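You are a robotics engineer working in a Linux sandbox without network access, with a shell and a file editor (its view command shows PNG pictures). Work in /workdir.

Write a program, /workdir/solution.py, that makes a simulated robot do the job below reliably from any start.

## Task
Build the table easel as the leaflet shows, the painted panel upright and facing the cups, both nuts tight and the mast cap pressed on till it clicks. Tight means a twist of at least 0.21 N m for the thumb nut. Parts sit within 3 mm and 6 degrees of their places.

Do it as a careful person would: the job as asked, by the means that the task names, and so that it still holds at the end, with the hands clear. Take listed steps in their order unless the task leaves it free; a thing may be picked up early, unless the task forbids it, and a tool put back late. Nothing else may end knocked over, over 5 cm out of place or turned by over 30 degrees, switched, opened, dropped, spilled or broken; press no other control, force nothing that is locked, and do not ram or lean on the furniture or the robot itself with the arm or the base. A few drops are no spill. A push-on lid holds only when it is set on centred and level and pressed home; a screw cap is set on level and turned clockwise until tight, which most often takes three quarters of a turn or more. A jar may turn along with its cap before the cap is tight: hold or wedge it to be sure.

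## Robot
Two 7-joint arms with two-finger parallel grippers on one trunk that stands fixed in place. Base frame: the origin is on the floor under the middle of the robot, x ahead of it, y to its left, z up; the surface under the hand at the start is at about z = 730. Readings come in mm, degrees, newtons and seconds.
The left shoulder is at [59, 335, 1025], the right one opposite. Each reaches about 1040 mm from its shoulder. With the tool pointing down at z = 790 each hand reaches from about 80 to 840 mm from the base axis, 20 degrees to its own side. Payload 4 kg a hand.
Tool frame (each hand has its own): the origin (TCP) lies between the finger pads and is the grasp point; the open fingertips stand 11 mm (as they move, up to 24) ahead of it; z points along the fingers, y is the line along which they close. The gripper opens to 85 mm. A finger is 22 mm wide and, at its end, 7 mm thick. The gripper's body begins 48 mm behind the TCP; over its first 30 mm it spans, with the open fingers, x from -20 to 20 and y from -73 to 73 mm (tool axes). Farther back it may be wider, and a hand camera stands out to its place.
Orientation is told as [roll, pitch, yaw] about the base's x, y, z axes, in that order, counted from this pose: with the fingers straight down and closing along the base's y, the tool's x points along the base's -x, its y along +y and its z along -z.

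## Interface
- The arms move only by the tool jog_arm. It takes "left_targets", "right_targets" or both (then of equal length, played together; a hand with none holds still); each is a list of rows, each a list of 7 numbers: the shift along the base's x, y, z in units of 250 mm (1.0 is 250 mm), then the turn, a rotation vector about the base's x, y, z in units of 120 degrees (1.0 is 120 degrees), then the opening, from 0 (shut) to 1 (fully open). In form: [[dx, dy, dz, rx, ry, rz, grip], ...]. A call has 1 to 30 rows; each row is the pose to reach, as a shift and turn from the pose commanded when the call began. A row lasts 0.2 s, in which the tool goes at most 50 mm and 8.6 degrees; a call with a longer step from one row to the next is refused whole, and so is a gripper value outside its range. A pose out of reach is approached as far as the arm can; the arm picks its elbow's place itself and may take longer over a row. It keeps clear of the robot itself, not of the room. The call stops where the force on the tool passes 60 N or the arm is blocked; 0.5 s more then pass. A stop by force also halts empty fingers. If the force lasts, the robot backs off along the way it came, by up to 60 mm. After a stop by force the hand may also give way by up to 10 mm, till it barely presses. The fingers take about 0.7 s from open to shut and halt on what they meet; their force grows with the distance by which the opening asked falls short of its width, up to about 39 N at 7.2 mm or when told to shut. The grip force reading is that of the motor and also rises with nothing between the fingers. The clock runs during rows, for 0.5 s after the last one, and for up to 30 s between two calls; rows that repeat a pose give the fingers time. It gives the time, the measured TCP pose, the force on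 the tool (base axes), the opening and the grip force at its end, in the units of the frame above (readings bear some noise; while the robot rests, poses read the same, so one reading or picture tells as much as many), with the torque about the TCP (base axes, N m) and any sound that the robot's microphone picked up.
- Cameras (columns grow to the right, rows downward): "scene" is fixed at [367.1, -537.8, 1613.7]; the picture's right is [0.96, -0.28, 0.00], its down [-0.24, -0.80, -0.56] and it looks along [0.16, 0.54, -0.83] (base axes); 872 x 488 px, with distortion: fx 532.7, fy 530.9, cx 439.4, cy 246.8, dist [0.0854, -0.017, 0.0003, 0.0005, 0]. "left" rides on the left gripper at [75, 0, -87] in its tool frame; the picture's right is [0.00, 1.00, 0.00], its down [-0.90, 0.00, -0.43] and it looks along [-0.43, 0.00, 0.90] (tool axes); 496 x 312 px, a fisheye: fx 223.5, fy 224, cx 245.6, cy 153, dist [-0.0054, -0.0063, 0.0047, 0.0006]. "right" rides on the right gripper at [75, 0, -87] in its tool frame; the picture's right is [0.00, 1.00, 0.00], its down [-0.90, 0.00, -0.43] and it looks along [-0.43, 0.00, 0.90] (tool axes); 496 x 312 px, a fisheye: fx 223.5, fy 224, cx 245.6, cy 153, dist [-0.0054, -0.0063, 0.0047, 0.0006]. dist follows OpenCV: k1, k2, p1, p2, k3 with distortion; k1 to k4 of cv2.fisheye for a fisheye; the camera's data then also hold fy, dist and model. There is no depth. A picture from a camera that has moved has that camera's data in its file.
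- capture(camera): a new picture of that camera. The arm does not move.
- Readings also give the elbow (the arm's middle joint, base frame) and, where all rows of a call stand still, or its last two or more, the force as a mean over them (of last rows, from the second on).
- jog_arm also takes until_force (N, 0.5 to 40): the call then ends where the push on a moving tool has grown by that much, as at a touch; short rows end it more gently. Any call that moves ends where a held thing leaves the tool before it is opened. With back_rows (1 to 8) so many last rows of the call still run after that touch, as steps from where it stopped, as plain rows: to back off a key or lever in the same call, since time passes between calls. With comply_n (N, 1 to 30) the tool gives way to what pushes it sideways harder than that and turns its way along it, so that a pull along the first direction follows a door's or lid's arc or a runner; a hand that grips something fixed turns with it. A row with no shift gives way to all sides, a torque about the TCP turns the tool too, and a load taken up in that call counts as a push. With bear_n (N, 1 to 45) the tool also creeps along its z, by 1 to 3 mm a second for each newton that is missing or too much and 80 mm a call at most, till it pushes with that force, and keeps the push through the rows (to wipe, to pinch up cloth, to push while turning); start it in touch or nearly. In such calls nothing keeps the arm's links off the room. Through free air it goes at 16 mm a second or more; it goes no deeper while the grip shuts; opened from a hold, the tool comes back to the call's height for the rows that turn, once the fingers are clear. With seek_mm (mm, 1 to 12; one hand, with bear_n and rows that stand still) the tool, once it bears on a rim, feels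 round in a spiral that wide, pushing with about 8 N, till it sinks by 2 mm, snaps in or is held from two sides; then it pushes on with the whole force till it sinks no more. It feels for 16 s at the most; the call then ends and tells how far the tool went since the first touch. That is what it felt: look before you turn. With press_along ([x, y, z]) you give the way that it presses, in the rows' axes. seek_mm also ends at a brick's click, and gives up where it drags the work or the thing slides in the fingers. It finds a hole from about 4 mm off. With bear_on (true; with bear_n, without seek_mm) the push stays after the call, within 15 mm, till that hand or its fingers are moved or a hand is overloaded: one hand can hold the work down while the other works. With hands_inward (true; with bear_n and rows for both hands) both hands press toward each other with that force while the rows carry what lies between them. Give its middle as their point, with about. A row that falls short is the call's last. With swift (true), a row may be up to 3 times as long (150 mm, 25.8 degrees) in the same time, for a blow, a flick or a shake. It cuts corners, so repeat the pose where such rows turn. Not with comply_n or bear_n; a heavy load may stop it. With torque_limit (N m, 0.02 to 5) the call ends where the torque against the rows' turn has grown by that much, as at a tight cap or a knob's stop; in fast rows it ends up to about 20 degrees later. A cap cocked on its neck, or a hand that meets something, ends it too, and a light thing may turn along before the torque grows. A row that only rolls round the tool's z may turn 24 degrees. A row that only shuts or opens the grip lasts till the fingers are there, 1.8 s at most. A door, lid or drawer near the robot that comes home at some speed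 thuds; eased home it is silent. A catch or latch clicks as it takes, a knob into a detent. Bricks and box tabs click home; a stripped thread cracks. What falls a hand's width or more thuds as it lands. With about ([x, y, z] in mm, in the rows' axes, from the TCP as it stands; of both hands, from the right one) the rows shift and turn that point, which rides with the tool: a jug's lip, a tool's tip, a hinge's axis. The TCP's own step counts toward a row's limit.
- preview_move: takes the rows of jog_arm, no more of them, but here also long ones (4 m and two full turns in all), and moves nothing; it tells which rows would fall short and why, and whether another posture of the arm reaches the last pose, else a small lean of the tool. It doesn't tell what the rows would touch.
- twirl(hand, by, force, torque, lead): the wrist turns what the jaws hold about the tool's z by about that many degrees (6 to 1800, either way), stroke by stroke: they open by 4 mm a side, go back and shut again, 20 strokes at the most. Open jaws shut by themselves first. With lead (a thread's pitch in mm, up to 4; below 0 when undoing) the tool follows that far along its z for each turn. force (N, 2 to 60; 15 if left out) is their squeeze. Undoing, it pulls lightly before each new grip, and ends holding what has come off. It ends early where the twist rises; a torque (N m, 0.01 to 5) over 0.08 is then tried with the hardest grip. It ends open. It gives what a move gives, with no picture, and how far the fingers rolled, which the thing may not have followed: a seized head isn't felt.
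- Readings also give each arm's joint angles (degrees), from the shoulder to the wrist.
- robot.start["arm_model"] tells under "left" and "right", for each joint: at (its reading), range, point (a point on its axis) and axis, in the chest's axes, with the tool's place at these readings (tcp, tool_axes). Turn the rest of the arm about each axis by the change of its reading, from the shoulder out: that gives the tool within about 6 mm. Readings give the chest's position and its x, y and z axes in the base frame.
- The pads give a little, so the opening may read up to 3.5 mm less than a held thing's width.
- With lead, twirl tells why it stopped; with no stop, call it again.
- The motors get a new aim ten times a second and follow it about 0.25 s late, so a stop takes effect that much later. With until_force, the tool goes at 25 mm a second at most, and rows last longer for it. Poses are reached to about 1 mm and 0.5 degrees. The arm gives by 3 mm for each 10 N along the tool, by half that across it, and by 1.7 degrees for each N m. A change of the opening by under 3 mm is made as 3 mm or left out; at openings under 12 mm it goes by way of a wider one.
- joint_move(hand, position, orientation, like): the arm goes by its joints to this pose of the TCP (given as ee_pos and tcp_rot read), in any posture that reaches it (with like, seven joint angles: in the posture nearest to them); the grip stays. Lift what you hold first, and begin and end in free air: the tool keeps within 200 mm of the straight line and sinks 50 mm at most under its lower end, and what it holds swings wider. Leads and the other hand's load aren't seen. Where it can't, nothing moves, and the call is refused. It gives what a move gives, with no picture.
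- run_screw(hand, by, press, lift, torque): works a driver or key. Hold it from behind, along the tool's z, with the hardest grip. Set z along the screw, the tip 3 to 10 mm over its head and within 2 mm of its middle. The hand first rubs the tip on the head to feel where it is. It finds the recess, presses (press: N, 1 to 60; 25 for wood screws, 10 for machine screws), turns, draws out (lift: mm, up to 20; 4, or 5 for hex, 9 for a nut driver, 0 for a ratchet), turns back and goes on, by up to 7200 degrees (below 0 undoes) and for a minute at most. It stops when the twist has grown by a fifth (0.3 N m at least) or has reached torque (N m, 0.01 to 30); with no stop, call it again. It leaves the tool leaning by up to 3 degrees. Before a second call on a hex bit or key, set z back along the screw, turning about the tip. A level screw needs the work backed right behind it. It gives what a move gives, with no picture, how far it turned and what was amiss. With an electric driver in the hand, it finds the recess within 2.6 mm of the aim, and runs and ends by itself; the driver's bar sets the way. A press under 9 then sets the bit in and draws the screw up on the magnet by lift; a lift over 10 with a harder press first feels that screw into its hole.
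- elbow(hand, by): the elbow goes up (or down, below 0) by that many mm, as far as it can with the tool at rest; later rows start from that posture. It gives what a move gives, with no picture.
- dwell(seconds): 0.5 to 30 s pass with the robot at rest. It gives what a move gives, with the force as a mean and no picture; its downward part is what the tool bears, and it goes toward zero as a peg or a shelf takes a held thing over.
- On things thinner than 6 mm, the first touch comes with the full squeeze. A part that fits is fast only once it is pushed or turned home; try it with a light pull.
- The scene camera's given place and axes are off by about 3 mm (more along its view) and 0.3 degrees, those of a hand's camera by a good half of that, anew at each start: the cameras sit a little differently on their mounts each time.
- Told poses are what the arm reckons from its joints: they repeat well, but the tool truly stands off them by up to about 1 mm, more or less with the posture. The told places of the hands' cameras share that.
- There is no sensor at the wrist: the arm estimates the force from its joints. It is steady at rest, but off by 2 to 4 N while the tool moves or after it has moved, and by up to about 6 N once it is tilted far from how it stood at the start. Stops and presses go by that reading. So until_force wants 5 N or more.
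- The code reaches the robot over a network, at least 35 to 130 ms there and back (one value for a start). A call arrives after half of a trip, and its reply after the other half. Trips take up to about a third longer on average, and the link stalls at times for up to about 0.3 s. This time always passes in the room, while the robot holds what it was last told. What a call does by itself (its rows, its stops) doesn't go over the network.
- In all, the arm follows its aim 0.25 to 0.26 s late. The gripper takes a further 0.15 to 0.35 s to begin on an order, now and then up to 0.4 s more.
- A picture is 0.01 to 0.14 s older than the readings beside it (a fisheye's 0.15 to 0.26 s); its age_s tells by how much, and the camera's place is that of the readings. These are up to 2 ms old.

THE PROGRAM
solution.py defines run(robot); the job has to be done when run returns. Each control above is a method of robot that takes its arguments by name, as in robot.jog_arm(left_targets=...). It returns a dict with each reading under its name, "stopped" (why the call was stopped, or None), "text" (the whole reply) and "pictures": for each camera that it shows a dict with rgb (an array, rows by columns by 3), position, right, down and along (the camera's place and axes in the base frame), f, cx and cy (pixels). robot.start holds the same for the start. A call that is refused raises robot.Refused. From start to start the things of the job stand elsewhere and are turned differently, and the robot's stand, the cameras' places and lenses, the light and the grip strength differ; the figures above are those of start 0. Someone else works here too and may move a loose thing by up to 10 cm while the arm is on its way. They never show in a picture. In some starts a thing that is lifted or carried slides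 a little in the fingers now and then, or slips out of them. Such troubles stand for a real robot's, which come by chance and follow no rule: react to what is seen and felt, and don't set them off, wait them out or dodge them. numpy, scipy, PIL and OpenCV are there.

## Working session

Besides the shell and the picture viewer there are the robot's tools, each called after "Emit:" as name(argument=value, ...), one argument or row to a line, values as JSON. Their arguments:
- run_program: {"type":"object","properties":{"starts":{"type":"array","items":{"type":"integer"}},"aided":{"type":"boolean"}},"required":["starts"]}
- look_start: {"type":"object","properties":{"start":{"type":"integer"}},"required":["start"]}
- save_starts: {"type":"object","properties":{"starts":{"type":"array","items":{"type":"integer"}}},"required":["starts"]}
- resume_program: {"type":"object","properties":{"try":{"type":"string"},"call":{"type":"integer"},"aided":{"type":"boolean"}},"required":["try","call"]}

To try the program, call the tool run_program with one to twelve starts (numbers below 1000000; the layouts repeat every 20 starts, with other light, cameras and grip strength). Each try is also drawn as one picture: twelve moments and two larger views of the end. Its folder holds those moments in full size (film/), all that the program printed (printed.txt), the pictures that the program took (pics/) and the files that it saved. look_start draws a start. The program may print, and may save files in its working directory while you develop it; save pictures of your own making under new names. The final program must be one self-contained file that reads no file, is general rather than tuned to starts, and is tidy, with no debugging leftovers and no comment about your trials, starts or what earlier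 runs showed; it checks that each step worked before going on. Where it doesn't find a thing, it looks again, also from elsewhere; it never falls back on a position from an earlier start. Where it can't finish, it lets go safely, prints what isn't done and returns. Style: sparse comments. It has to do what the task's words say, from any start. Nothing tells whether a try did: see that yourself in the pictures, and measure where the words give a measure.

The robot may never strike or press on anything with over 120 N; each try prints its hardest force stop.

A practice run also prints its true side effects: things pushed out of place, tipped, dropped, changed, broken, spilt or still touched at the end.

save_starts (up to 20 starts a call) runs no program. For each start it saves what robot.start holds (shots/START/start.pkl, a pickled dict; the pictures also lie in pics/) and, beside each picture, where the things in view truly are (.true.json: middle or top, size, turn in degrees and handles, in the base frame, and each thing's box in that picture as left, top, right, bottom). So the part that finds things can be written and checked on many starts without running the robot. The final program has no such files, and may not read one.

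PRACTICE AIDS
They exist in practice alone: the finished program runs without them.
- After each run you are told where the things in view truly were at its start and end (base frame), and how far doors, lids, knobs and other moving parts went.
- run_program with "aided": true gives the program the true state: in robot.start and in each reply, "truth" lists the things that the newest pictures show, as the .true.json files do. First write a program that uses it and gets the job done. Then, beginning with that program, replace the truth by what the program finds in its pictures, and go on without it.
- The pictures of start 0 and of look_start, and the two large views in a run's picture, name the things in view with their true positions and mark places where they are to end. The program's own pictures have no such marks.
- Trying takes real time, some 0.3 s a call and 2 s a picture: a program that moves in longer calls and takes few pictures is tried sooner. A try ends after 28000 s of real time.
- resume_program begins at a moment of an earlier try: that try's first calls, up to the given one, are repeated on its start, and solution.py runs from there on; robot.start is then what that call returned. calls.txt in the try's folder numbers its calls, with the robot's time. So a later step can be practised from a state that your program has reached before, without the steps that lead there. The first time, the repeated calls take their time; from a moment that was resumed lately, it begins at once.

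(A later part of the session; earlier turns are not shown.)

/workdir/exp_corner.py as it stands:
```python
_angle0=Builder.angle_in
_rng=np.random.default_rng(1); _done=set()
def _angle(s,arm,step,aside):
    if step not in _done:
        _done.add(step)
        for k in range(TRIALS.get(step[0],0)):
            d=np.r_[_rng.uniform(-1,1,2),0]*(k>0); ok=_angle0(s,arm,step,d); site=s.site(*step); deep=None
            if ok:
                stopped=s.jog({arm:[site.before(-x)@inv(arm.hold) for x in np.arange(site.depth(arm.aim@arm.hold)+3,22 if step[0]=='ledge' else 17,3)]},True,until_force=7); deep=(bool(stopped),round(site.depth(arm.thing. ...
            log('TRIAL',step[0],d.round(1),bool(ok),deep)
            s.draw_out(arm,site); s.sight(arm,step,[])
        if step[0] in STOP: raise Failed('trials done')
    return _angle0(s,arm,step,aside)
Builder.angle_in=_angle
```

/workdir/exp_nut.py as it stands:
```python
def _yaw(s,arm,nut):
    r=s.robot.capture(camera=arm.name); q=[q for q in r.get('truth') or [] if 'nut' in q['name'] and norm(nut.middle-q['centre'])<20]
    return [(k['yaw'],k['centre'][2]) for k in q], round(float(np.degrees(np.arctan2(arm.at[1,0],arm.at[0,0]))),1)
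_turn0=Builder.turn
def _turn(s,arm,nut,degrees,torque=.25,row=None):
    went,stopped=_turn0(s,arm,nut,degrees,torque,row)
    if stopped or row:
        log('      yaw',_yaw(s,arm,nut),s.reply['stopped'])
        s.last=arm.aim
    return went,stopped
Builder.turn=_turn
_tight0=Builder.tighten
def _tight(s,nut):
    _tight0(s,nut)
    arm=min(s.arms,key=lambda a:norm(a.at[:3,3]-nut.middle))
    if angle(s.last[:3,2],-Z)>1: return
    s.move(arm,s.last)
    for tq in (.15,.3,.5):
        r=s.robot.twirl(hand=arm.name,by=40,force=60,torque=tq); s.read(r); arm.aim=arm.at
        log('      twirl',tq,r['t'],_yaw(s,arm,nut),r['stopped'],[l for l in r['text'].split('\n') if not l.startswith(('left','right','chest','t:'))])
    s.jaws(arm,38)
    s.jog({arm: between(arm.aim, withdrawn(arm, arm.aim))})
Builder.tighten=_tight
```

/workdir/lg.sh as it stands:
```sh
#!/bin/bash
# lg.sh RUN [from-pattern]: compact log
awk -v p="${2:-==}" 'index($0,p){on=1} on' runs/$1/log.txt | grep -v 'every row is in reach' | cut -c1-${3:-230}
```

Emit:
run_program(
  starts=[1,3,16,4,7,5,15],
  aided=true,
)

```text
start 1: the program ran to its end; ended at 289 s after 183 calls; force stops 0; side effects: none; picture: runs/017_start1/film.png
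truly, at the start (base frame, mm): easel upright middle [552.0, 240.0, 752.0], turned -90.0 degrees; thick washer middle [415.0, -135.0, 752.0], turned -90.0 degrees; white water cup middle [559.0, -340.0, 759.0], turned 136.0 degrees; easel upright middle [552.0, 296.0, 752.0], turned -90.0 degrees; thick washer middle [415.0, -185.0, 752.0], turned -90.0 degrees; white water cup middle [651.0, -141.0, 759.0], turned 17.0 degrees; dark peg middle [503.0, -125.0, 750.0], turned -90.0 degrees; dark peg middle [503.0, -177.0, 750.0], turned -90.0 degrees; dark peg middle [487.0, -229.0, 750.0], turned -90.0 degrees; grooved ledge middle [425.0, 55.0, 757.0], turned -90.0 degrees; easel cross rail middle [540.0, 360.0, 753.0], turned 0.0 degrees; short mast middle [462.0, 427.0, 749.0], turned -90.0 degrees; painted panel middle [648.0, -245.0, 817.0], turned -90.0 degrees; panel clamp middle [612.0, 495.0, 746.0], turned 111.0 degrees; thumb nut middle [454.0, -384.0, 742.0], turned -116.0 degrees; thumb nut middle [505.0, -270.0, 749.0], turned -13.0 degrees
truly, at the end (base frame, mm): easel upright middle [610.0, -35.0, 850.0], turned -90.0 degrees; thick washer middle [415.0, -135.0, 752.0], turned -90.0 degrees; white water cup middle [559.0, -340.0, 759.0], turned 136.0 degrees; easel upright middle [610.0, 145.0, 850.0], turned -90.0 degrees; thick washer middle [415.0, -185.0, 752.0], turned -90.0 degrees; white water cup middle [651.0, -141.0, 759.0], turned 17.0 degrees; dark peg middle [503.0, -126.0, 750.0], turned -87.0 degrees; dark peg middle [503.0, -178.0, 750.0], turned -87.0 degrees; dark peg middle [487.0, -230.0, 750.0], turned -93.0 degrees; grooved ledge middle [425.0, 55.0, 757.0], turned -89.0 degrees; easel cross rail middle [540.0, 360.0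, 753.0], turned 0.0 degrees; short mast middle [462.0, 427.0, 749.0], turned -90.0 degrees; painted panel middle [647.0, -245.0, 817.0], turned -90.0 degrees; panel clamp middle [612.0, 497.0, 746.0], turned 110.0 degrees; thumb nut middle [454.0, -384.0, 742.0], turned -112.0 degrees; thumb nut middle [505.0, -270.0, 749.0], turned -13.0 degrees
Not finished: trials done

start 3: the program ran to its end; ended at 314 s after 218 calls; force stops 0; side effects: none; picture: runs/017_start3/film.png
truly, at the start (base frame, mm): easel upright middle [502.0, 340.0, 752.0], turned -90.0 degrees; thick washer middle [365.0, -35.0, 752.0], turned -90.0 degrees; white water cup middle [471.0, -177.0, 759.0], turned 151.0 degrees; easel upright middle [502.0, 396.0, 752.0], turned -90.0 degrees; thick washer middle [365.0, -85.0, 752.0], turned -90.0 degrees; white water cup middle [545.0, -133.0, 759.0], turned 110.0 degrees; dark peg middle [453.0, -25.0, 750.0], turned -90.0 degrees; dark peg middle [453.0, -77.0, 750.0], turned -90.0 degrees; dark peg middle [437.0, -129.0, 750.0], turned -90.0 degrees; grooved ledge middle [375.0, 155.0, 757.0], turned -90.0 degrees; easel cross rail middle [490.0, 460.0, 753.0], turned 0.0 degrees; short mast middle [412.0, 527.0, 749.0], turned -90.0 degrees; painted panel middle [598.0, -145.0, 817.0], turned -90.0 degrees; panel clamp middle [556.0, 603.0, 743.0], turned 11.0 degrees; thumb nut middle [506.0, -236.0, 749.0], turned 113.0 degrees; thumb nut middle [326.0, -106.0, 749.0], turned 88.0 degrees
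truly, at the end (base frame, mm): easel upright middle [560.0, 65.0, 850.0], turned -90.0 degrees; thick washer middle [365.0, -35.0, 752.0], turned -90.0 degrees; white water cup middle [471.0, -177.0, 759.0], turned 151.0 degrees; easel upright middle [560.0, 245.0, 850.0], turned -90.0 degrees; thick washer middle [365.0, -85.0, 752.0], turned -90.0 degrees; white water cup middle [545.0, -133.0, 759.0], turned 110.0 degrees; dark peg middle [453.0, -26.0, 750.0], turned -87.0 degrees; dark peg middle [453.0, -78.0, 750.0], turned -87.0 degrees; dark peg middle [437.0, -130.0, 750.0], turned -93.0 degrees; grooved ledge middle [374.0, 156.0, 757.0], turned -90.0 degrees; easel cross rail middle [490.0, 460.0, 753.0], turned 0.0 degrees; short mast middle [412.0, 527.0, 749.0], turned -90.0 degrees; painted panel middle [597.0, -145.0, 817.0], turned -90.0 degrees; panel clamp middle [556.0, 603.0, 743.0], turned 11.0 degrees; thumb nut middle [506.0, -236.0, 749.0], turned 113.0 degrees; thumb nut middle [326.0, -106.0, 749.0], turned 88.0 degrees
Not finished: trials done

start 16: the program ran to its end; ended at 378 s after 230 calls; force stops 0; side effects: none; picture: runs/017_start16/film.png
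truly, at the start (base frame, mm): easel upright middle [652.0, 290.0, 752.0], turned -90.0 degrees; thick washer middle [515.0, -85.0, 752.0], turned -90.0 degrees; white water cup middle [569.0, -315.0, 759.0], turned 161.0 degrees; easel upright middle [652.0, 346.0, 752.0], turned -90.0 degrees; thick washer middle [515.0, -135.0, 752.0], turned -90.0 degrees; white water cup middle [845.0, -66.0, 749.0], turned -87.0 degrees; dark peg middle [603.0, -75.0, 750.0], turned -90.0 degrees; dark peg middle [603.0, -127.0, 750.0], turned -90.0 degrees; dark peg middle [587.0, -179.0, 750.0], turned -90.0 degrees; grooved ledge middle [498.0, 121.0, 757.0], turned -70.0 degrees; easel cross rail middle [640.0, 410.0, 753.0], turned 0.0 degrees; short mast middle [562.0, 477.0, 749.0], turned -90.0 degrees; painted panel middle [749.0, -195.0, 817.0], turned -90.0 degrees; panel clamp middle [686.0, 491.0, 753.0], turned 83.0 degrees; thumb nut middle [500.0, -179.0, 749.0], turned 31.0 degrees; thumb nut middle [659.0, -238.0, 749.0], turned 131.0 degrees
truly, at the end (base frame, mm): easel upright middle [710.0, 15.0, 850.0], turned -90.0 degrees; thick washer middle [515.0, -85.0, 752.0], turned -90.0 degrees; white water cup middle [569.0, -315.0, 759.0], turned 162.0 degrees; easel upright middle [710.0, 195.0, 850.0], turned -91.0 degrees; thick washer middle [515.0, -135.0, 752.0], turned -90.0 degrees; white water cup middle [548.0, -27.0, 761.0], turned -90.0 degrees; dark peg middle [603.0, -76.0, 750.0], turned -87.0 degrees; dark peg middle [603.0, -128.0, 750.0], turned -87.0 degrees; dark peg middle [587.0, -180.0, 750.0], turned -93.0 degrees; grooved ledge middle [499.0, 120.0, 757.0], turned -70.0 degrees; easel cross rail middle [640.0, 410.0, 753.0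], turned 0.0 degrees; short mast middle [562.0, 477.0, 749.0], turned -90.0 degrees; painted panel middle [747.0, -195.0, 817.0], turned -90.0 degrees; panel clamp middle [686.0, 491.0, 753.0], turned 83.0 degrees; thumb nut middle [500.0, -179.0, 749.0], turned 31.0 degrees; thumb nut middle [659.0, -238.0, 749.0], turned 131.0 degrees
Not finished: trials done

start 4: the program ran to its end; ended at 1381 s after 841 calls; force stops 0; side effects: none; picture: runs/017_start4/film.png
truly, at the start (base frame, mm): easel upright middle [452.0, 140.0, 752.0], turned -90.0 degrees; thick washer middle [315.0, -235.0, 752.0], turned -90.0 degrees; white water cup middle [364.0, -457.0, 759.0], turned 58.0 degrees; easel upright middle [452.0, 196.0, 752.0], turned -90.0 degrees; thick washer middle [315.0, -285.0, 752.0], turned -90.0 degrees; white water cup middle [551.0, -243.0, 759.0], turned -47.0 degrees; dark peg middle [403.0, -225.0, 750.0], turned -90.0 degrees; dark peg middle [403.0, -277.0, 750.0], turned -90.0 degrees; dark peg middle [387.0, -329.0, 750.0], turned -90.0 degrees; grooved ledge middle [277.0, -17.0, 757.0], turned -83.0 degrees; easel cross rail middle [395.0, 260.0, 753.0], turned -172.0 degrees; short mast middle [362.0, 327.0, 749.0], turned -90.0 degrees; painted panel middle [548.0, -345.0, 817.0], turned -90.0 degrees; panel clamp middle [527.0, 368.0, 749.0], turned 51.0 degrees; thumb nut middle [483.0, -208.0, 749.0], turned 128.0 degrees; thumb nut middle [462.0, -418.0, 749.0], turned 12.0 degrees
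truly, at the end (base frame, mm): easel upright middle [508.0, -135.0, 850.0], turned -92.0 degrees; thick washer middle [509.0, -135.0, 938.0], turned -175.0 degrees; white water cup middle [364.0, -457.0, 759.0], turned 58.0 degrees; easel upright middle [509.0, 45.0, 850.0], turned -92.0 degrees; thick washer middle [509.0, 45.0, 938.0], turned -88.0 degrees; white water cup middle [551.0, -243.0, 759.0], turned -47.0 degrees; dark peg middle [403.0, -226.0, 750.0], turned -87.0 degrees; dark peg middle [403.0, -278.0, 750.0], turned -87.0 degrees; dark peg middle [650.0, -10.0, 737.0], turned 92.0 degrees; grooved ledge middle [277.0, -17.0, 757.0], turned -83.0 degrees; easel cross rail middle [509.0, -45.0, 925.0], turned 90.0 degrees; short mast middle [508.0, -45.0, 958.0], turned -90.0 degrees; painted panel middle [546.0, -345.0, 817.0], turned -90.0 degrees; panel clamp middle [527.0, 368.0, 749.0], turned 51.0 degrees; thumb nut middle [508.0, -135.0, 947.0], turned 113.0 degrees; thumb nut middle [509.0, 45.0, 947.0], turned 32.0 degrees
Not finished: the peg was lost

start 7: the program ran to its end; ended at 1098 s after 627 calls; force stops 0; side effects: none; picture: runs/017_start7/film.png
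truly, at the start (base frame, mm): easel upright middle [602.0, 290.0, 752.0], turned -90.0 degrees; thick washer middle [465.0, -85.0, 752.0], turned -90.0 degrees; white water cup middle [430.0, -291.0, 759.0], turned -88.0 degrees; easel upright middle [602.0, 346.0, 752.0], turned -90.0 degrees; thick washer middle [465.0, -135.0, 752.0], turned -90.0 degrees; white water cup middle [689.0, -304.0, 759.0], turned 99.0 degrees; dark peg middle [553.0, -75.0, 750.0], turned -90.0 degrees; dark peg middle [553.0, -127.0, 750.0], turned -90.0 degrees; dark peg middle [537.0, -179.0, 750.0], turned -90.0 degrees; grooved ledge middle [475.0, 105.0, 757.0], turned -90.0 degrees; easel cross rail middle [590.0, 410.0, 753.0], turned 0.0 degrees; short mast middle [512.0, 477.0, 749.0], turned -90.0 degrees; painted panel middle [698.0, -195.0, 817.0], turned -90.0 degrees; panel clamp middle [648.0, 507.0, 752.0], turned -145.0 degrees; thumb nut middle [539.0, -338.0, 744.0], turned 177.0 degrees; thumb nut middle [633.0, -249.0, 749.0], turned 78.0 degrees
truly, at the end (base frame, mm): easel upright middle [660.0, 15.0, 850.0], turned -92.0 degrees; thick washer middle [660.0, 15.0, 938.0], turned -81.0 degrees; white water cup middle [581.0, 142.0, 777.0], turned -73.0 degrees; easel upright middle [660.0, 195.0, 850.0], turned -92.0 degrees; thick washer middle [660.0, 196.0, 938.0], turned -90.0 degrees; white water cup middle [581.0, 69.0, 777.0], turned 115.0 degrees; dark peg middle [553.0, -76.0, 750.0], turned -87.0 degrees; dark peg middle [553.0, -128.0, 750.0], turned -87.0 degrees; grooved ledge middle [475.0, 105.0, 757.0], turned -90.0 degrees; easel cross rail middle [659.0, 105.0, 925.0], turned -90.0 degrees; short mast middle [659.0, 105.0, 958.0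], turned -90.0 degrees; painted panel middle [697.0, -195.0, 817.0], turned -90.0 degrees; panel clamp middle [648.0, 105.0, 939.0], turned -90.0 degrees; thumb nut middle [660.0, 195.0, 947.0], turned 10.0 degrees; thumb nut middle [660.0, 15.0, 947.0], turned 34.0 degrees; mast cap middle [659.0, 105.0, 1003.0], turned 26.0 degrees

start 5: the program ran to its end; ended at 1569 s after 922 calls; force stops 0; side effects: none; picture: runs/017_start5/film.png
truly, at the start (base frame, mm): easel upright middle [502.0, 240.0, 752.0], turned -90.0 degrees; thick washer middle [365.0, -135.0, 752.0], turned -90.0 degrees; white water cup middle [490.0, -325.0, 759.0], turned -26.0 degrees; easel upright middle [502.0, 296.0, 752.0], turned -90.0 degrees; thick washer middle [365.0, -185.0, 752.0], turned -90.0 degrees; white water cup middle [547.0, -257.0, 759.0], turned 149.0 degrees; dark peg middle [453.0, -125.0, 750.0], turned -90.0 degrees; dark peg middle [453.0, -177.0, 750.0], turned -90.0 degrees; dark peg middle [437.0, -229.0, 750.0], turned -90.0 degrees; grooved ledge middle [375.0, 55.0, 757.0], turned -90.0 degrees; easel cross rail middle [623.0, 451.0, 753.0], turned -47.0 degrees; short mast middle [412.0, 427.0, 749.0], turned -90.0 degrees; painted panel middle [598.0, -245.0, 817.0], turned -90.0 degrees; panel clamp middle [472.0, 484.0, 749.0], turned -79.0 degrees; thumb nut middle [314.0, -119.0, 740.0], turned 74.0 degrees; thumb nut middle [413.0, -353.0, 749.0], turned 153.0 degrees
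truly, at the end (base frame, mm): easel upright middle [531.0, 19.0, 850.0], turned -104.0 degrees; white water cup middle [490.0, -325.0, 759.0], turned -26.0 degrees; easel upright middle [569.0, 194.0, 850.0], turned -104.0 degrees; thick washer middle [567.0, 194.0, 938.0], turned -97.0 degrees; white water cup middle [547.0, -257.0, 759.0], turned 149.0 degrees; dark peg middle [453.0, -126.0, 750.0], turned -87.0 degrees; dark peg middle [453.0, -178.0, 750.0], turned -87.0 degrees; dark peg middle [554.0, 105.0, 927.0], turned -103.0 degrees; grooved ledge middle [375.0, 55.0, 757.0], turned -90.0 degrees; easel cross rail middle [548.0, 106.0, 925.0], turned -102.0 degrees; short mast middle [547.0, 107.0, 958.0], turned -103.0 degrees; painted panel middle [597.0, -245.0, 817.0], turned -90.0 degrees; panel clamp middle [537.0, 110.0, 939.0], turned -104.0 degrees; thumb nut middle [530.0, 19.0, 947.0], turned 114.0 degrees; thumb nut middle [568.0, 194.0, 947.0], turned 143.0 degrees; mast cap middle [350.0, 346.0, 753.0], turned 83.0 degrees
Not finished: the clamp was lost

start 15: the program ran to its end; ended at 186 s after 151 calls; force stops 0; side effects: none; picture: runs/017_start15/film.png
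truly, at the start (base frame, mm): easel upright middle [552.0, 240.0, 752.0], turned -90.0 degrees; thick washer middle [415.0, -135.0, 752.0], turned -90.0 degrees; white water cup middle [524.0, -357.0, 759.0], turned 96.0 degrees; easel upright middle [552.0, 296.0, 752.0], turned -90.0 degrees; thick washer middle [415.0, -185.0, 752.0], turned -90.0 degrees; white water cup middle [606.0, -277.0, 759.0], turned -83.0 degrees; dark peg middle [503.0, -125.0, 750.0], turned -90.0 degrees; dark peg middle [503.0, -177.0, 750.0], turned -90.0 degrees; dark peg middle [487.0, -229.0, 750.0], turned -90.0 degrees; grooved ledge middle [425.0, 91.0, 757.0], turned -74.0 degrees; easel cross rail middle [540.0, 360.0, 753.0], turned 0.0 degrees; short mast middle [462.0, 427.0, 749.0], turned -90.0 degrees; painted panel middle [649.0, -245.0, 817.0], turned -90.0 degrees; panel clamp middle [549.0, 499.0, 745.0], turned 94.0 degrees; thumb nut middle [366.0, -357.0, 742.0], turned -107.0 degrees; thumb nut middle [457.0, -340.0, 749.0], turned 25.0 degrees
truly, at the end (base frame, mm): easel upright middle [640.0, -33.0, 850.0], turned -172.0 degrees; thick washer middle [415.0, -135.0, 752.0], turned -90.0 degrees; white water cup middle [524.0, -357.0, 759.0], turned 96.0 degrees; easel upright middle [614.0, 145.0, 850.0], turned -81.0 degrees; thick washer middle [415.0, -185.0, 752.0], turned -90.0 degrees; white water cup middle [606.0, -277.0, 759.0], turned -83.0 degrees; dark peg middle [622.0, -76.0, 749.0], turned -70.0 degrees; dark peg middle [503.0, -177.0, 750.0], turned -90.0 degrees; dark peg middle [487.0, -229.0, 750.0], turned -90.0 degrees; grooved ledge middle [425.0, 91.0, 757.0], turned -74.0 degrees; easel cross rail middle [540.0, 360.0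, 753.0], turned 0.0 degrees; short mast middle [462.0, 427.0, 749.0], turned -90.0 degrees; painted panel middle [648.0, -245.0, 817.0], turned -90.0 degrees; panel clamp middle [549.0, 499.0, 744.0], turned 93.0 degrees; thumb nut middle [366.0, -357.0, 742.0], turned -106.0 degrees; thumb nut middle [457.0, -340.0, 749.0], turned 25.0 degrees
Not finished: there is no way to take the peg
```

```bash
cd /workdir
for s in 1 3 16; do echo "--- $s"; ./lg.sh 017_start$s "('ledge" 170 | grep -v '^   \(miss\|drawn\)' | awk '/TRIAL|plan|angled|moved|misfit|FAIL/{print} /landed/{printf "%s %s %s | ",$2,$3,$4} /swept/{printf "%s ",$2}' | sed 's/ledge m//; s/angled//' | cut -c1-170; done
```

```text
--- 1
plan ('ledge', 0) left w50 [ -7. -11.  10.] c8.4 (z[-0.   0.1 -1. ] x[0.  1.  0.1] s487) (z[ 0.   0.1 -1. ] x[0.  1.  0.1] s638) (64, 64)
True 0.9 0.8 | 1.4 1.8 2.4    moved ledge 165 177 398 23 [ 0.3  0.9 -3.8 -2.6 -0.2 -0.3]
122  #[23] 0.62 e[ 0.6  0.  -3.8] t5/6 True [ 5.82 14.26] [-0.3 -1.8 -0.5] [ 0.35 -0.06  0.11]
TRIAL ledge [0. 0. 0.] False None
False 4.4 6.0 | 4.5 4.1 4.4 140  #[25] 0.74 e[-0.1 -0.2 -3.6] t3/3 False [13.04 12.47] [ 1.  -1.3  0.2] [0.22 0.14 0.07]
TRIAL ledge [-0.7  0.9  0. ] True (False, 21.9)
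   moved upright 32 48 86 1 [-1.2 -1.5 -0.   0.9 -0.7 -0.1]
False 4.3 6.0 | 4.5 3.8 4.4 159  #[27] 0.77 e[-0.2 -0.3 -3.3] t6/6 True [3.51 3.72] [-0.4 -2.6  1.2] [ 0.24 -0.16  0.01]
TRIAL ledge [-0.4 -0.2  0. ] False None
True 4.1 4.2 | 4.5 3.4 4.0 178  #[29] 0.69 e[-0.   0.1 -3.3] t5/5 True [3.84 3.23] [-0.5 -4.   2. ] [ 0.49 -0.17  0.04]
TRIAL ledge [ 0.7 -0.2  0. ] False None
False 4.2 6.0 | 4.4 3.9 4.1 195  #[31] 0.72 e[ 0.6  0.3 -3.3] t5/5 True [3.93 3.25] [ 0.1 -2.2  0.5] [ 0.15  0.05 -0.1 ]
TRIAL ledge [ 0.1 -0.9  0. ] False None
False 4.1 6.0 | 4.0 3.7 4.0 212  #[33] 0.71 e[-0.   0.1 -3.2] t6/6 True [3.34 3.65] [-1.  -1.4  0.1] [ 0.06 -0.15  0.03]
TRIAL ledge [0.5 0.1 0. ] False None
False 4.3 6.0 | 4.8 4.9 5.6 230  #[35] 0.60 e[-0.3  0.3 -3.4] t5/7 True [ 7.55 13.68] [-0.3 -2.7  0.7] [ 0.45 -0.12  0.14]
TRIAL ledge [-0.3  0.6  0. ] True (True, 9.8)
False 4.9 6.0 | 5.5 4.5 5.1    moved ledge 160 192 403 17 [ 0.3 -0.9 -0.5 -5.7 -0.2 -0.4]
249  #[37] 0.74 e[ 0.6 -1.  -4. ] t5/6 False [ 4.01 16.34] [ 0.2 -1.   3.6] [0.02 0.   0.2 ]
TRIAL ledge [-0.4 -0.1  0. ] False None
False 4.8 6.0 | 4.7 4.3 4.8 267  #[39] 0.66 e[ 0.5 -0.4 -3.7] t6/5 True [5.13 2.73] [ 0.4 -1.5  0.2] [ 0.01  0.04 -0.08]
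TRIAL ledge [-0.7 -0.2  0. ] False None
FAILED trials done
--- 3
plan ('ledge', 0) left w50 [-7.  0. 10.] c7.0 (z[-0.   0.1 -1. ] x[0.  1.  0.1] s393) (z[ 0.   0.1 -1. ] x[0.  1.  0.1] s555) (64, 64)
True 0.8 0.8 | 1.9 1.4 2.1 152  #[31] 0.59 e[-0.2  0.4 -0.4] t5/6 True [ 3.1  11.92] [ 2.7  0.2 -0.3] [0.07 0.7  0.09]
TRIAL ledge [0. 0. 0.] False None
   moved ledge 184 194 414 15 [ 0.4  0.7 -1.6 -2.4  0.  -0.2]
True 2.6 2.6 | 2.9 3.4 3.9 170  #[33] 0.73 e[ 0.4  0.1 -1.8] t4/4 False [13.12 10.84] [ 0.9  1.3 -0.7] [-0.24  0.32  0.03]
TRIAL ledge [-0.7  0.9  0. ] True (False, 21.4)
True 2.2 2.2 | 3.1 3.0 3.7 189  #[35] 0.63 e[ 0.1  0.2 -2.5] t4/6 True [ 5.38 12.12] [1.2 0.3 0.5] [0.1  0.37 0.09]
TRIAL ledge [-0.4 -0.2  0. ] False None
True 1.3 1.3 | 2.8 3.9 5.1 206  #[37] 0.71 e[ 0.5  0.  -2.5] t6/6 True [15.68  3.67] [ 0.7 -1.8 -0.1] [0.25 0.39 0.11]
TRIAL ledge [ 0.7 -0.2  0. ] False None
   moved ledge 171 189 408 18 [-0.1 -0.7  0.1  4.  -0.   0.4]
   moved upright 79 105 180 3 [-1.4 -1.2 -0.   0.8 -0.5 -0. ]
True 1.6 1.7 | 2.2 2.7 3.0 222  #[39] 0.74 e[ 0.8 -0.3 -1.9] t6/6 True [2.66 1.64] [1.8 1.9 0. ] [-0.12  0.36  0.01]
TRIAL ledge [ 0.1 -0.9  0. ] False None
True 2.0 1.9 | 2.7 3.3 3.8    moved ledge 135 197 395 14 [-0.   0.1 -0.2  6.1 -0.   0.3]
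239  #[41] 0.75 e[ 0.6  0.1 -3.5] t7/6 True [17.55 -0.33] [ 2.5  0.6 -0.1] [-0.04  0.39  0.04]
TRIAL ledge [0.5 0.1 0. ] False None
True 3.2 3.1 | 5.1 6.1 6.8    moved ledge 127 179 375 28 [ 0.1 -1.3  2.1  3.9 -0.1  0.3]
257  #[43] 0.70 e[ 0.4 -0.8 -2. ] t6/6 True [15.67  2.73] [ 1.3 -0.3  0.6] [ 0.14  0.26 -0.01]
TRIAL ledge [-0.3  0.6  0. ] False None
   moved upright 47 67 121 2 [-0.3 -0.3 -0.   0.3  0.   0.2]
False 4.7 6.0 | 3.9 4.1 4.7 275  #[45] 0.71 e[ 0.1 -0.4 -1.2] t4/4 False [13.08 13.7 ] [ 1.5 -0.8 -0.3] [0.19 0.38 0.  ]
TRIAL ledge [-0.4 -0.1  0. ] True (False, 18.8)
False 4.7 6.0 | 4.2 4.3 4.7 294  #[47] 0.70 e[ 0.4 -0.6 -1.1] t4/4 False [13.03 13.62] [-0.4 -0.2  0.3] [0.11 0.08 0.03]
TRIAL ledge [-0.7 -0.2  0. ] True (False, 19.3)
FAILED trials done
--- 16
plan ('ledge', 0) left w50 [-7.  0. 10.] c7.7 (z[ 0.  -0.1 -1. ] x[ 0.3 -0.9  0.1] s466) (z[-0.  -0.1 -1. ] x[-0.  -1.   0.1] s681) (64, 64)
True 0.4 0.3 | 0.5 0.1 0.4 221  #[32] 0.59 e[ 0.8  0.  -0.8] t6/6 True [-0.39  0.42] [ 0.6 -0.3 -1.7] [-0.1   0.06  0.11]
TRIAL ledge [0. 0. 0.] False None
   moved upright 66 97 180 1 [-0.9  1.  -0.  -0.5 -0.5  0. ]
False 4.6 6.0 | 6.2 5.9 6.4    moved ledge 154 200 386 19 [ 0.4 -0.8 -3.2 -6.  -0.  -0.1]
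238  #[34] 0.58 e[ 0.4 -0.9 -3.9] t8/7 True [ 1.22 16.99] [-0.1  0.6 -1. ] [-0.34 -0.08  0.  ]
TRIAL ledge [-0.7  0.9  0. ] False None
False 3.9 6.0 | 4.4 6.2 7.3    moved ledge 163 186 391 15 [ 0.2  0.5 -0.7 -3.8  0.  -0.3]
257  #[36] 0.67 e[ 0.9 -0.5 -4.3] t5/4 False [11.88 21.08] [-0.9 -1.6 -3.6] [ 0.12 -0.06  0.12]
TRIAL ledge [-0.4 -0.2  0. ] True (False, 19.8)
True 2.2 2.2 | 3.6 4.6 4.7 277  #[38] 0.72 e[ 0.6 -0.  -4.4] t4/5 False [12.68  8.39] [-0.1  0.1  1.9] [0.07 0.05 0.01]
TRIAL ledge [ 0.7 -0.2  0. ] True (True, 11.6)
False 4.0 6.0 | 4.2 4.4 5.3 296  #[40] 0.73 e[ 0.6  1.  -4.4] t5/5 True [1.8  7.45] [ 0.2  0.5 -1.2] [-0.08  0.06 -0.01]
TRIAL ledge [ 0.1 -0.9  0. ] False None
False 3.2 6.0 | 3.5 3.0 3.8 313  #[42] 0.62 e[ 0.4  1.6 -4. ] t4/4 True [2.59 5.72] [ 0.3 -1.8  0. ] [0.1  0.22 0.06]
TRIAL ledge [0.5 0.1 0. ] False None
False 4.0 6.0 | 4.1 4.0 4.6    moved ledge 177 176 400 23 [-0.2  0.1  0.1 -3.8 -0.  -0.6]
330  #[44] 0.69 e[ 0.5  0.  -5.4] t6/5 True [1.45 9.79] [-0.4 -0.9 -0.2] [ 0.12 -0.12  0.04]
TRIAL ledge [-0.3  0.6  0. ] False None
True 1.4 1.4 | 2.1 2.8 3.6 347  #[46] 0.58 e[ 1.4  1.3 -4.3] t4/4 True [3.   6.05] [-0.2  0.1  0.7] [-0.07  0.04 -0.05]
TRIAL ledge [-0.4 -0.1  0. ] False None
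False 3.5 6.0 | 3.8 3.3 3.7    moved ledge 170 192 431 19 [ 0.  -0.1  0.4 -3.6 -0.2 -0.3]
364  #[48] 0.69 e[ 1.1  0.6 -4.7] t6/5 True [0.25 9.57] [ 0.8 -0.1  0. ] [0.01 0.04 0.06]
TRIAL ledge [-0.7 -0.2  0. ] False None
FAILED trials done
```

```bash
cd /workdir && ./lg.sh 017_start15 "==" 210
```

```text
== ('upright', -1) t=10.6 cpu=16 mem=175
plan ('upright', -1) left w20 [ 0.  0. 80.] c6.5 (z[-0.4 -0.  -0.9] x[-0.9 -0.   0.4] s625) (z[ 0.9  0.  -0.4] x[-0.4 -0.  -0.9] s448) (34, 34)
32 take #[12] upright m0.89 e[-0.1  0.2  0.3] t90/90 [ 0.1 -0.1 -0.  -0.  -0.2 -0. ]
   grip 20.0 20 [ 0.61  0.27 -0.58  0.15  0.22  0.18]
   STOP stopped in row 2 (left hand): the held thing left the tool; the commanded pose is now the measured one []
upright (0.77, 0.85, 553, 238, 751, 89, True)
53 recover #[13, 14] upright m0.74 e[ 0.2 -0.4 -0.2] t90/90
plan ('upright', -1) left w20 [ 0.  0. 80.] c6.5 (z[-0.4 -0.  -0.9] x[-0.9 -0.   0.4] s627) (z[ 0.  -0.9 -0.4] x[-0.   0.4 -0.9] s558) (34, 34)
56 take #[15] upright m0.90 e[-0.1 -0.6 -0.2] t90/90 [-0.2 -0.2 -0.  -0.  -0.1  0. ]
   grip 20.0 20 [ 0.32 -0.04  0.01  0.12 -0.12 -0.11]
   shown base 47 154
66 sight #[16] upright m0.73 e[-0.   0.1  0. ] t0/0 base m0.80 hold [ 0.3  0.   0.2 -0.  -0.   0. ] site [-1.1 -0.7  0.3 -0.   0.  -0. ]
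67 sight #[17] upright m0.74 e[-0.   0.3  0.1] t1/0 base m0.38 hold [ 0.2  0.  -1.   0.   0.6  0. ] site [ 0.2 -0.1 -0.1 -0.   0.   0.1]
   try 0 False left -0.0 off [0.  0.3 0. ] [1.7 1.5 3.5] [ 0.15  0.14 -0.2 ]
74 done #[18] upright m0.81 e[-0.3 -0.2 -0.2] t0/0 [-0.4  0.1 -0.2  0.1 -0.1 -0.2]
== ('upright', 1) t=74.4 cpu=18 mem=175
plan ('upright', 1) left w20 [ 0.  0. 80.] c6.4 (z[-0.5  0.  -0.9] x[ 0.9  0.  -0.5] s657) (z[ 0.9 -0.  -0.5] x[ 0.5 -0.   0.9] s327) (34, 34)
79 take #[19] upright m0.77 e[ 1.3 -0.  -0. ] t90/90 [ 1.8 -0.2 -0.4 -0.  -0.2 -0.1]
   grip 20.0 20 [ 0.19  0.11  0.25 -0.08  0.03  0.08]
88 sight #[20] upright m0.60 e[-0.2  0.2  1.7] t0/0 base m0.72 hold [-0.2 -0.2  0.   0.1  0.1 -0. ] site [ 0.3  0.1  0.2  0.  -0.   0.1]
90 sight #[21] upright m0.57 e[-0.4 -0.4  1.2] t0/1 base m0.73 hold [-0.2 -0.2 -0.3  0.  -0.2  0.1] site [-0.3  0.1 -0.   0.  -0.   0.1]
   try 0 False left 1.4 off [-0.1  0.  -0. ] [-1.8  4.   5.5] [-0.26  0.14 -0.48]
97 done #[22] upright m0.78 e[1.1 0.2 0. ] t0/0 [ 0.4  0.1  0.   0.1 -0.2  0.1]
== ('peg', -1) t=97.2 cpu=20 mem=175
plan ('peg', -1) right w15.6 [  0.   0. -12.] c14.9 (z[ 0.4  0.  -0.9] x[-0.9 -0.  -0.4] s367) (z[ 0.4  0.  -0.9] x[-0.9 -0.  -0.4] s508) (29.6, 29.6)
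106 take #[23] peg m0.49 e[ 1.1  0.4 -0.2] t90/90 [ 0.9  0.   0.1  0.   0.  -0.6]
   grip 16.1 15.6 [ 0.57 -0.44  0.39  0.09  0.1  -0.23]
112 sight #[24] peg m0.49 e[0.7 0.3 0.4] t90/90 upright m0.40 e[1.6 0.7 0.1] t0/0 hold [-0.5  0.1 -0.3 -0.   0.   0. ] site [0.8 0.6 0.1 0.2 0.  0.2]
114 sight #[25] peg m0.46 e[0.7 0.1 0.8] t90/90 upright m0.37 e[1.5 0.8 0. ] t0/0 hold [ 0.   0.1  0.  -0.  -0.  -0. ] site [-0.1  0.  -0.1  0.  -0.   0.2]
117 probe #[26] peg m0.49 e[0.6 0.4 0.3] t90/91 upright m0.50 e[-3.2  0.4  0.1] t0/2 True depth 1.3 [-0.75 -0.46  0.05] [-0.2  1.3  0.2]
118 sight #[27] peg m0.49 e[ 0.5  0.7 -0. ] t90/91 upright m0.38 e[ 0.4  0.7 -0.1] t0/0 hold [ 0.4  0.   0.3 -0.   0.1 -0. ] site [-0.1 -0.2 -0.1 -0.1 -0.   0. ]
121 probe #[28] peg m0.52 e[0.4 0.5 0.7] t90/92 upright m0.41 e[-3.4  0.8 -0.2] t0/1 True depth 1.3 [-0.85  0.12 -0.02] [-0.3  0.1  0.5]
122 sight #[29] peg m0.49 e[0.8 0.7 0.5] t90/92 upright m0.42 e[0.6 0.4 0.2] t0/0 hold [ 0.2 -0.1  0.1  0.  -0.   0.1] site [ 2.1 -0.7  0.3  0.  -0.   0.6]
125 probe #[30] peg m0.54 e[ 1.   0.7 -0.2] t90/94 upright m0.45 e[-7.4 -1.   0.2] t1/3 False depth 4.9 [ 1.03 -0.4   0.  ] [-3.2 -1.   2.6]
   try 2 False left -0.1 off [ 0.  -1.  -0.3] [-5.3 -0.1  2.4] [-0.21 -0.14  0.33]
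   moved base 3 0 1315 16 [ 2.4 -0.4  0.  -0.  -0.  -0.5]
130 done #[31] peg m0.00 e[ 7.1 30.1 24.9] t90/82 [ 0.7 -0.5 -0.3  0.  -0.  -0.5]
138 again #[32] peg m0.00 e[ 6.3 29.2 24.8] t90/82
142 again #[33] peg m0.03 e[ 6.1 28.9 24.9] t90/82
peg (0.7, 0.38, 604, -64, 775, 97, True)
146 recover #[34, 35] peg m0.63 e[-0.6  1.   0.3] t98/82
152 inspect #[36, 37] peg m0.63 e[-0.6  0.6  0.6] t97/82
plan ('peg', -1) right w15.6 [  0.   0. -12.] c14.9 (z[ 0.1  0.3 -0.9] x[-0.9 -0.3 -0.2] s509) (z[ 0.4  0.  -0.9] x[-0.9 -0.  -0.4] s510) (29.6, 29.6)
156 take #[38] peg m0.66 e[0.  0.1 0.6] t100/82 [ 0.6 -0.5 -0.  -1.   2.2  0.2]
   grip 15.6 15.6 [-0.09 -0.17 -0.19 -0.08  0.16  0.03]
   shown base 237 1000
misfit
167 stage #[40] peg m0.59 e[ 0.3  0.4 -0.1] t100/86
peg (0.59, 0.59, 622, -74, 749, 90, True) (0.4, 0.42, 609, -75, 752, 76, False) (0.26, 0.39, 605, -76, 758, 1, False)
181 recover #[42, 43] peg m0.56 e[0.2 1.3 0.5] t90/82
FAILED there is no way to take the peg
```

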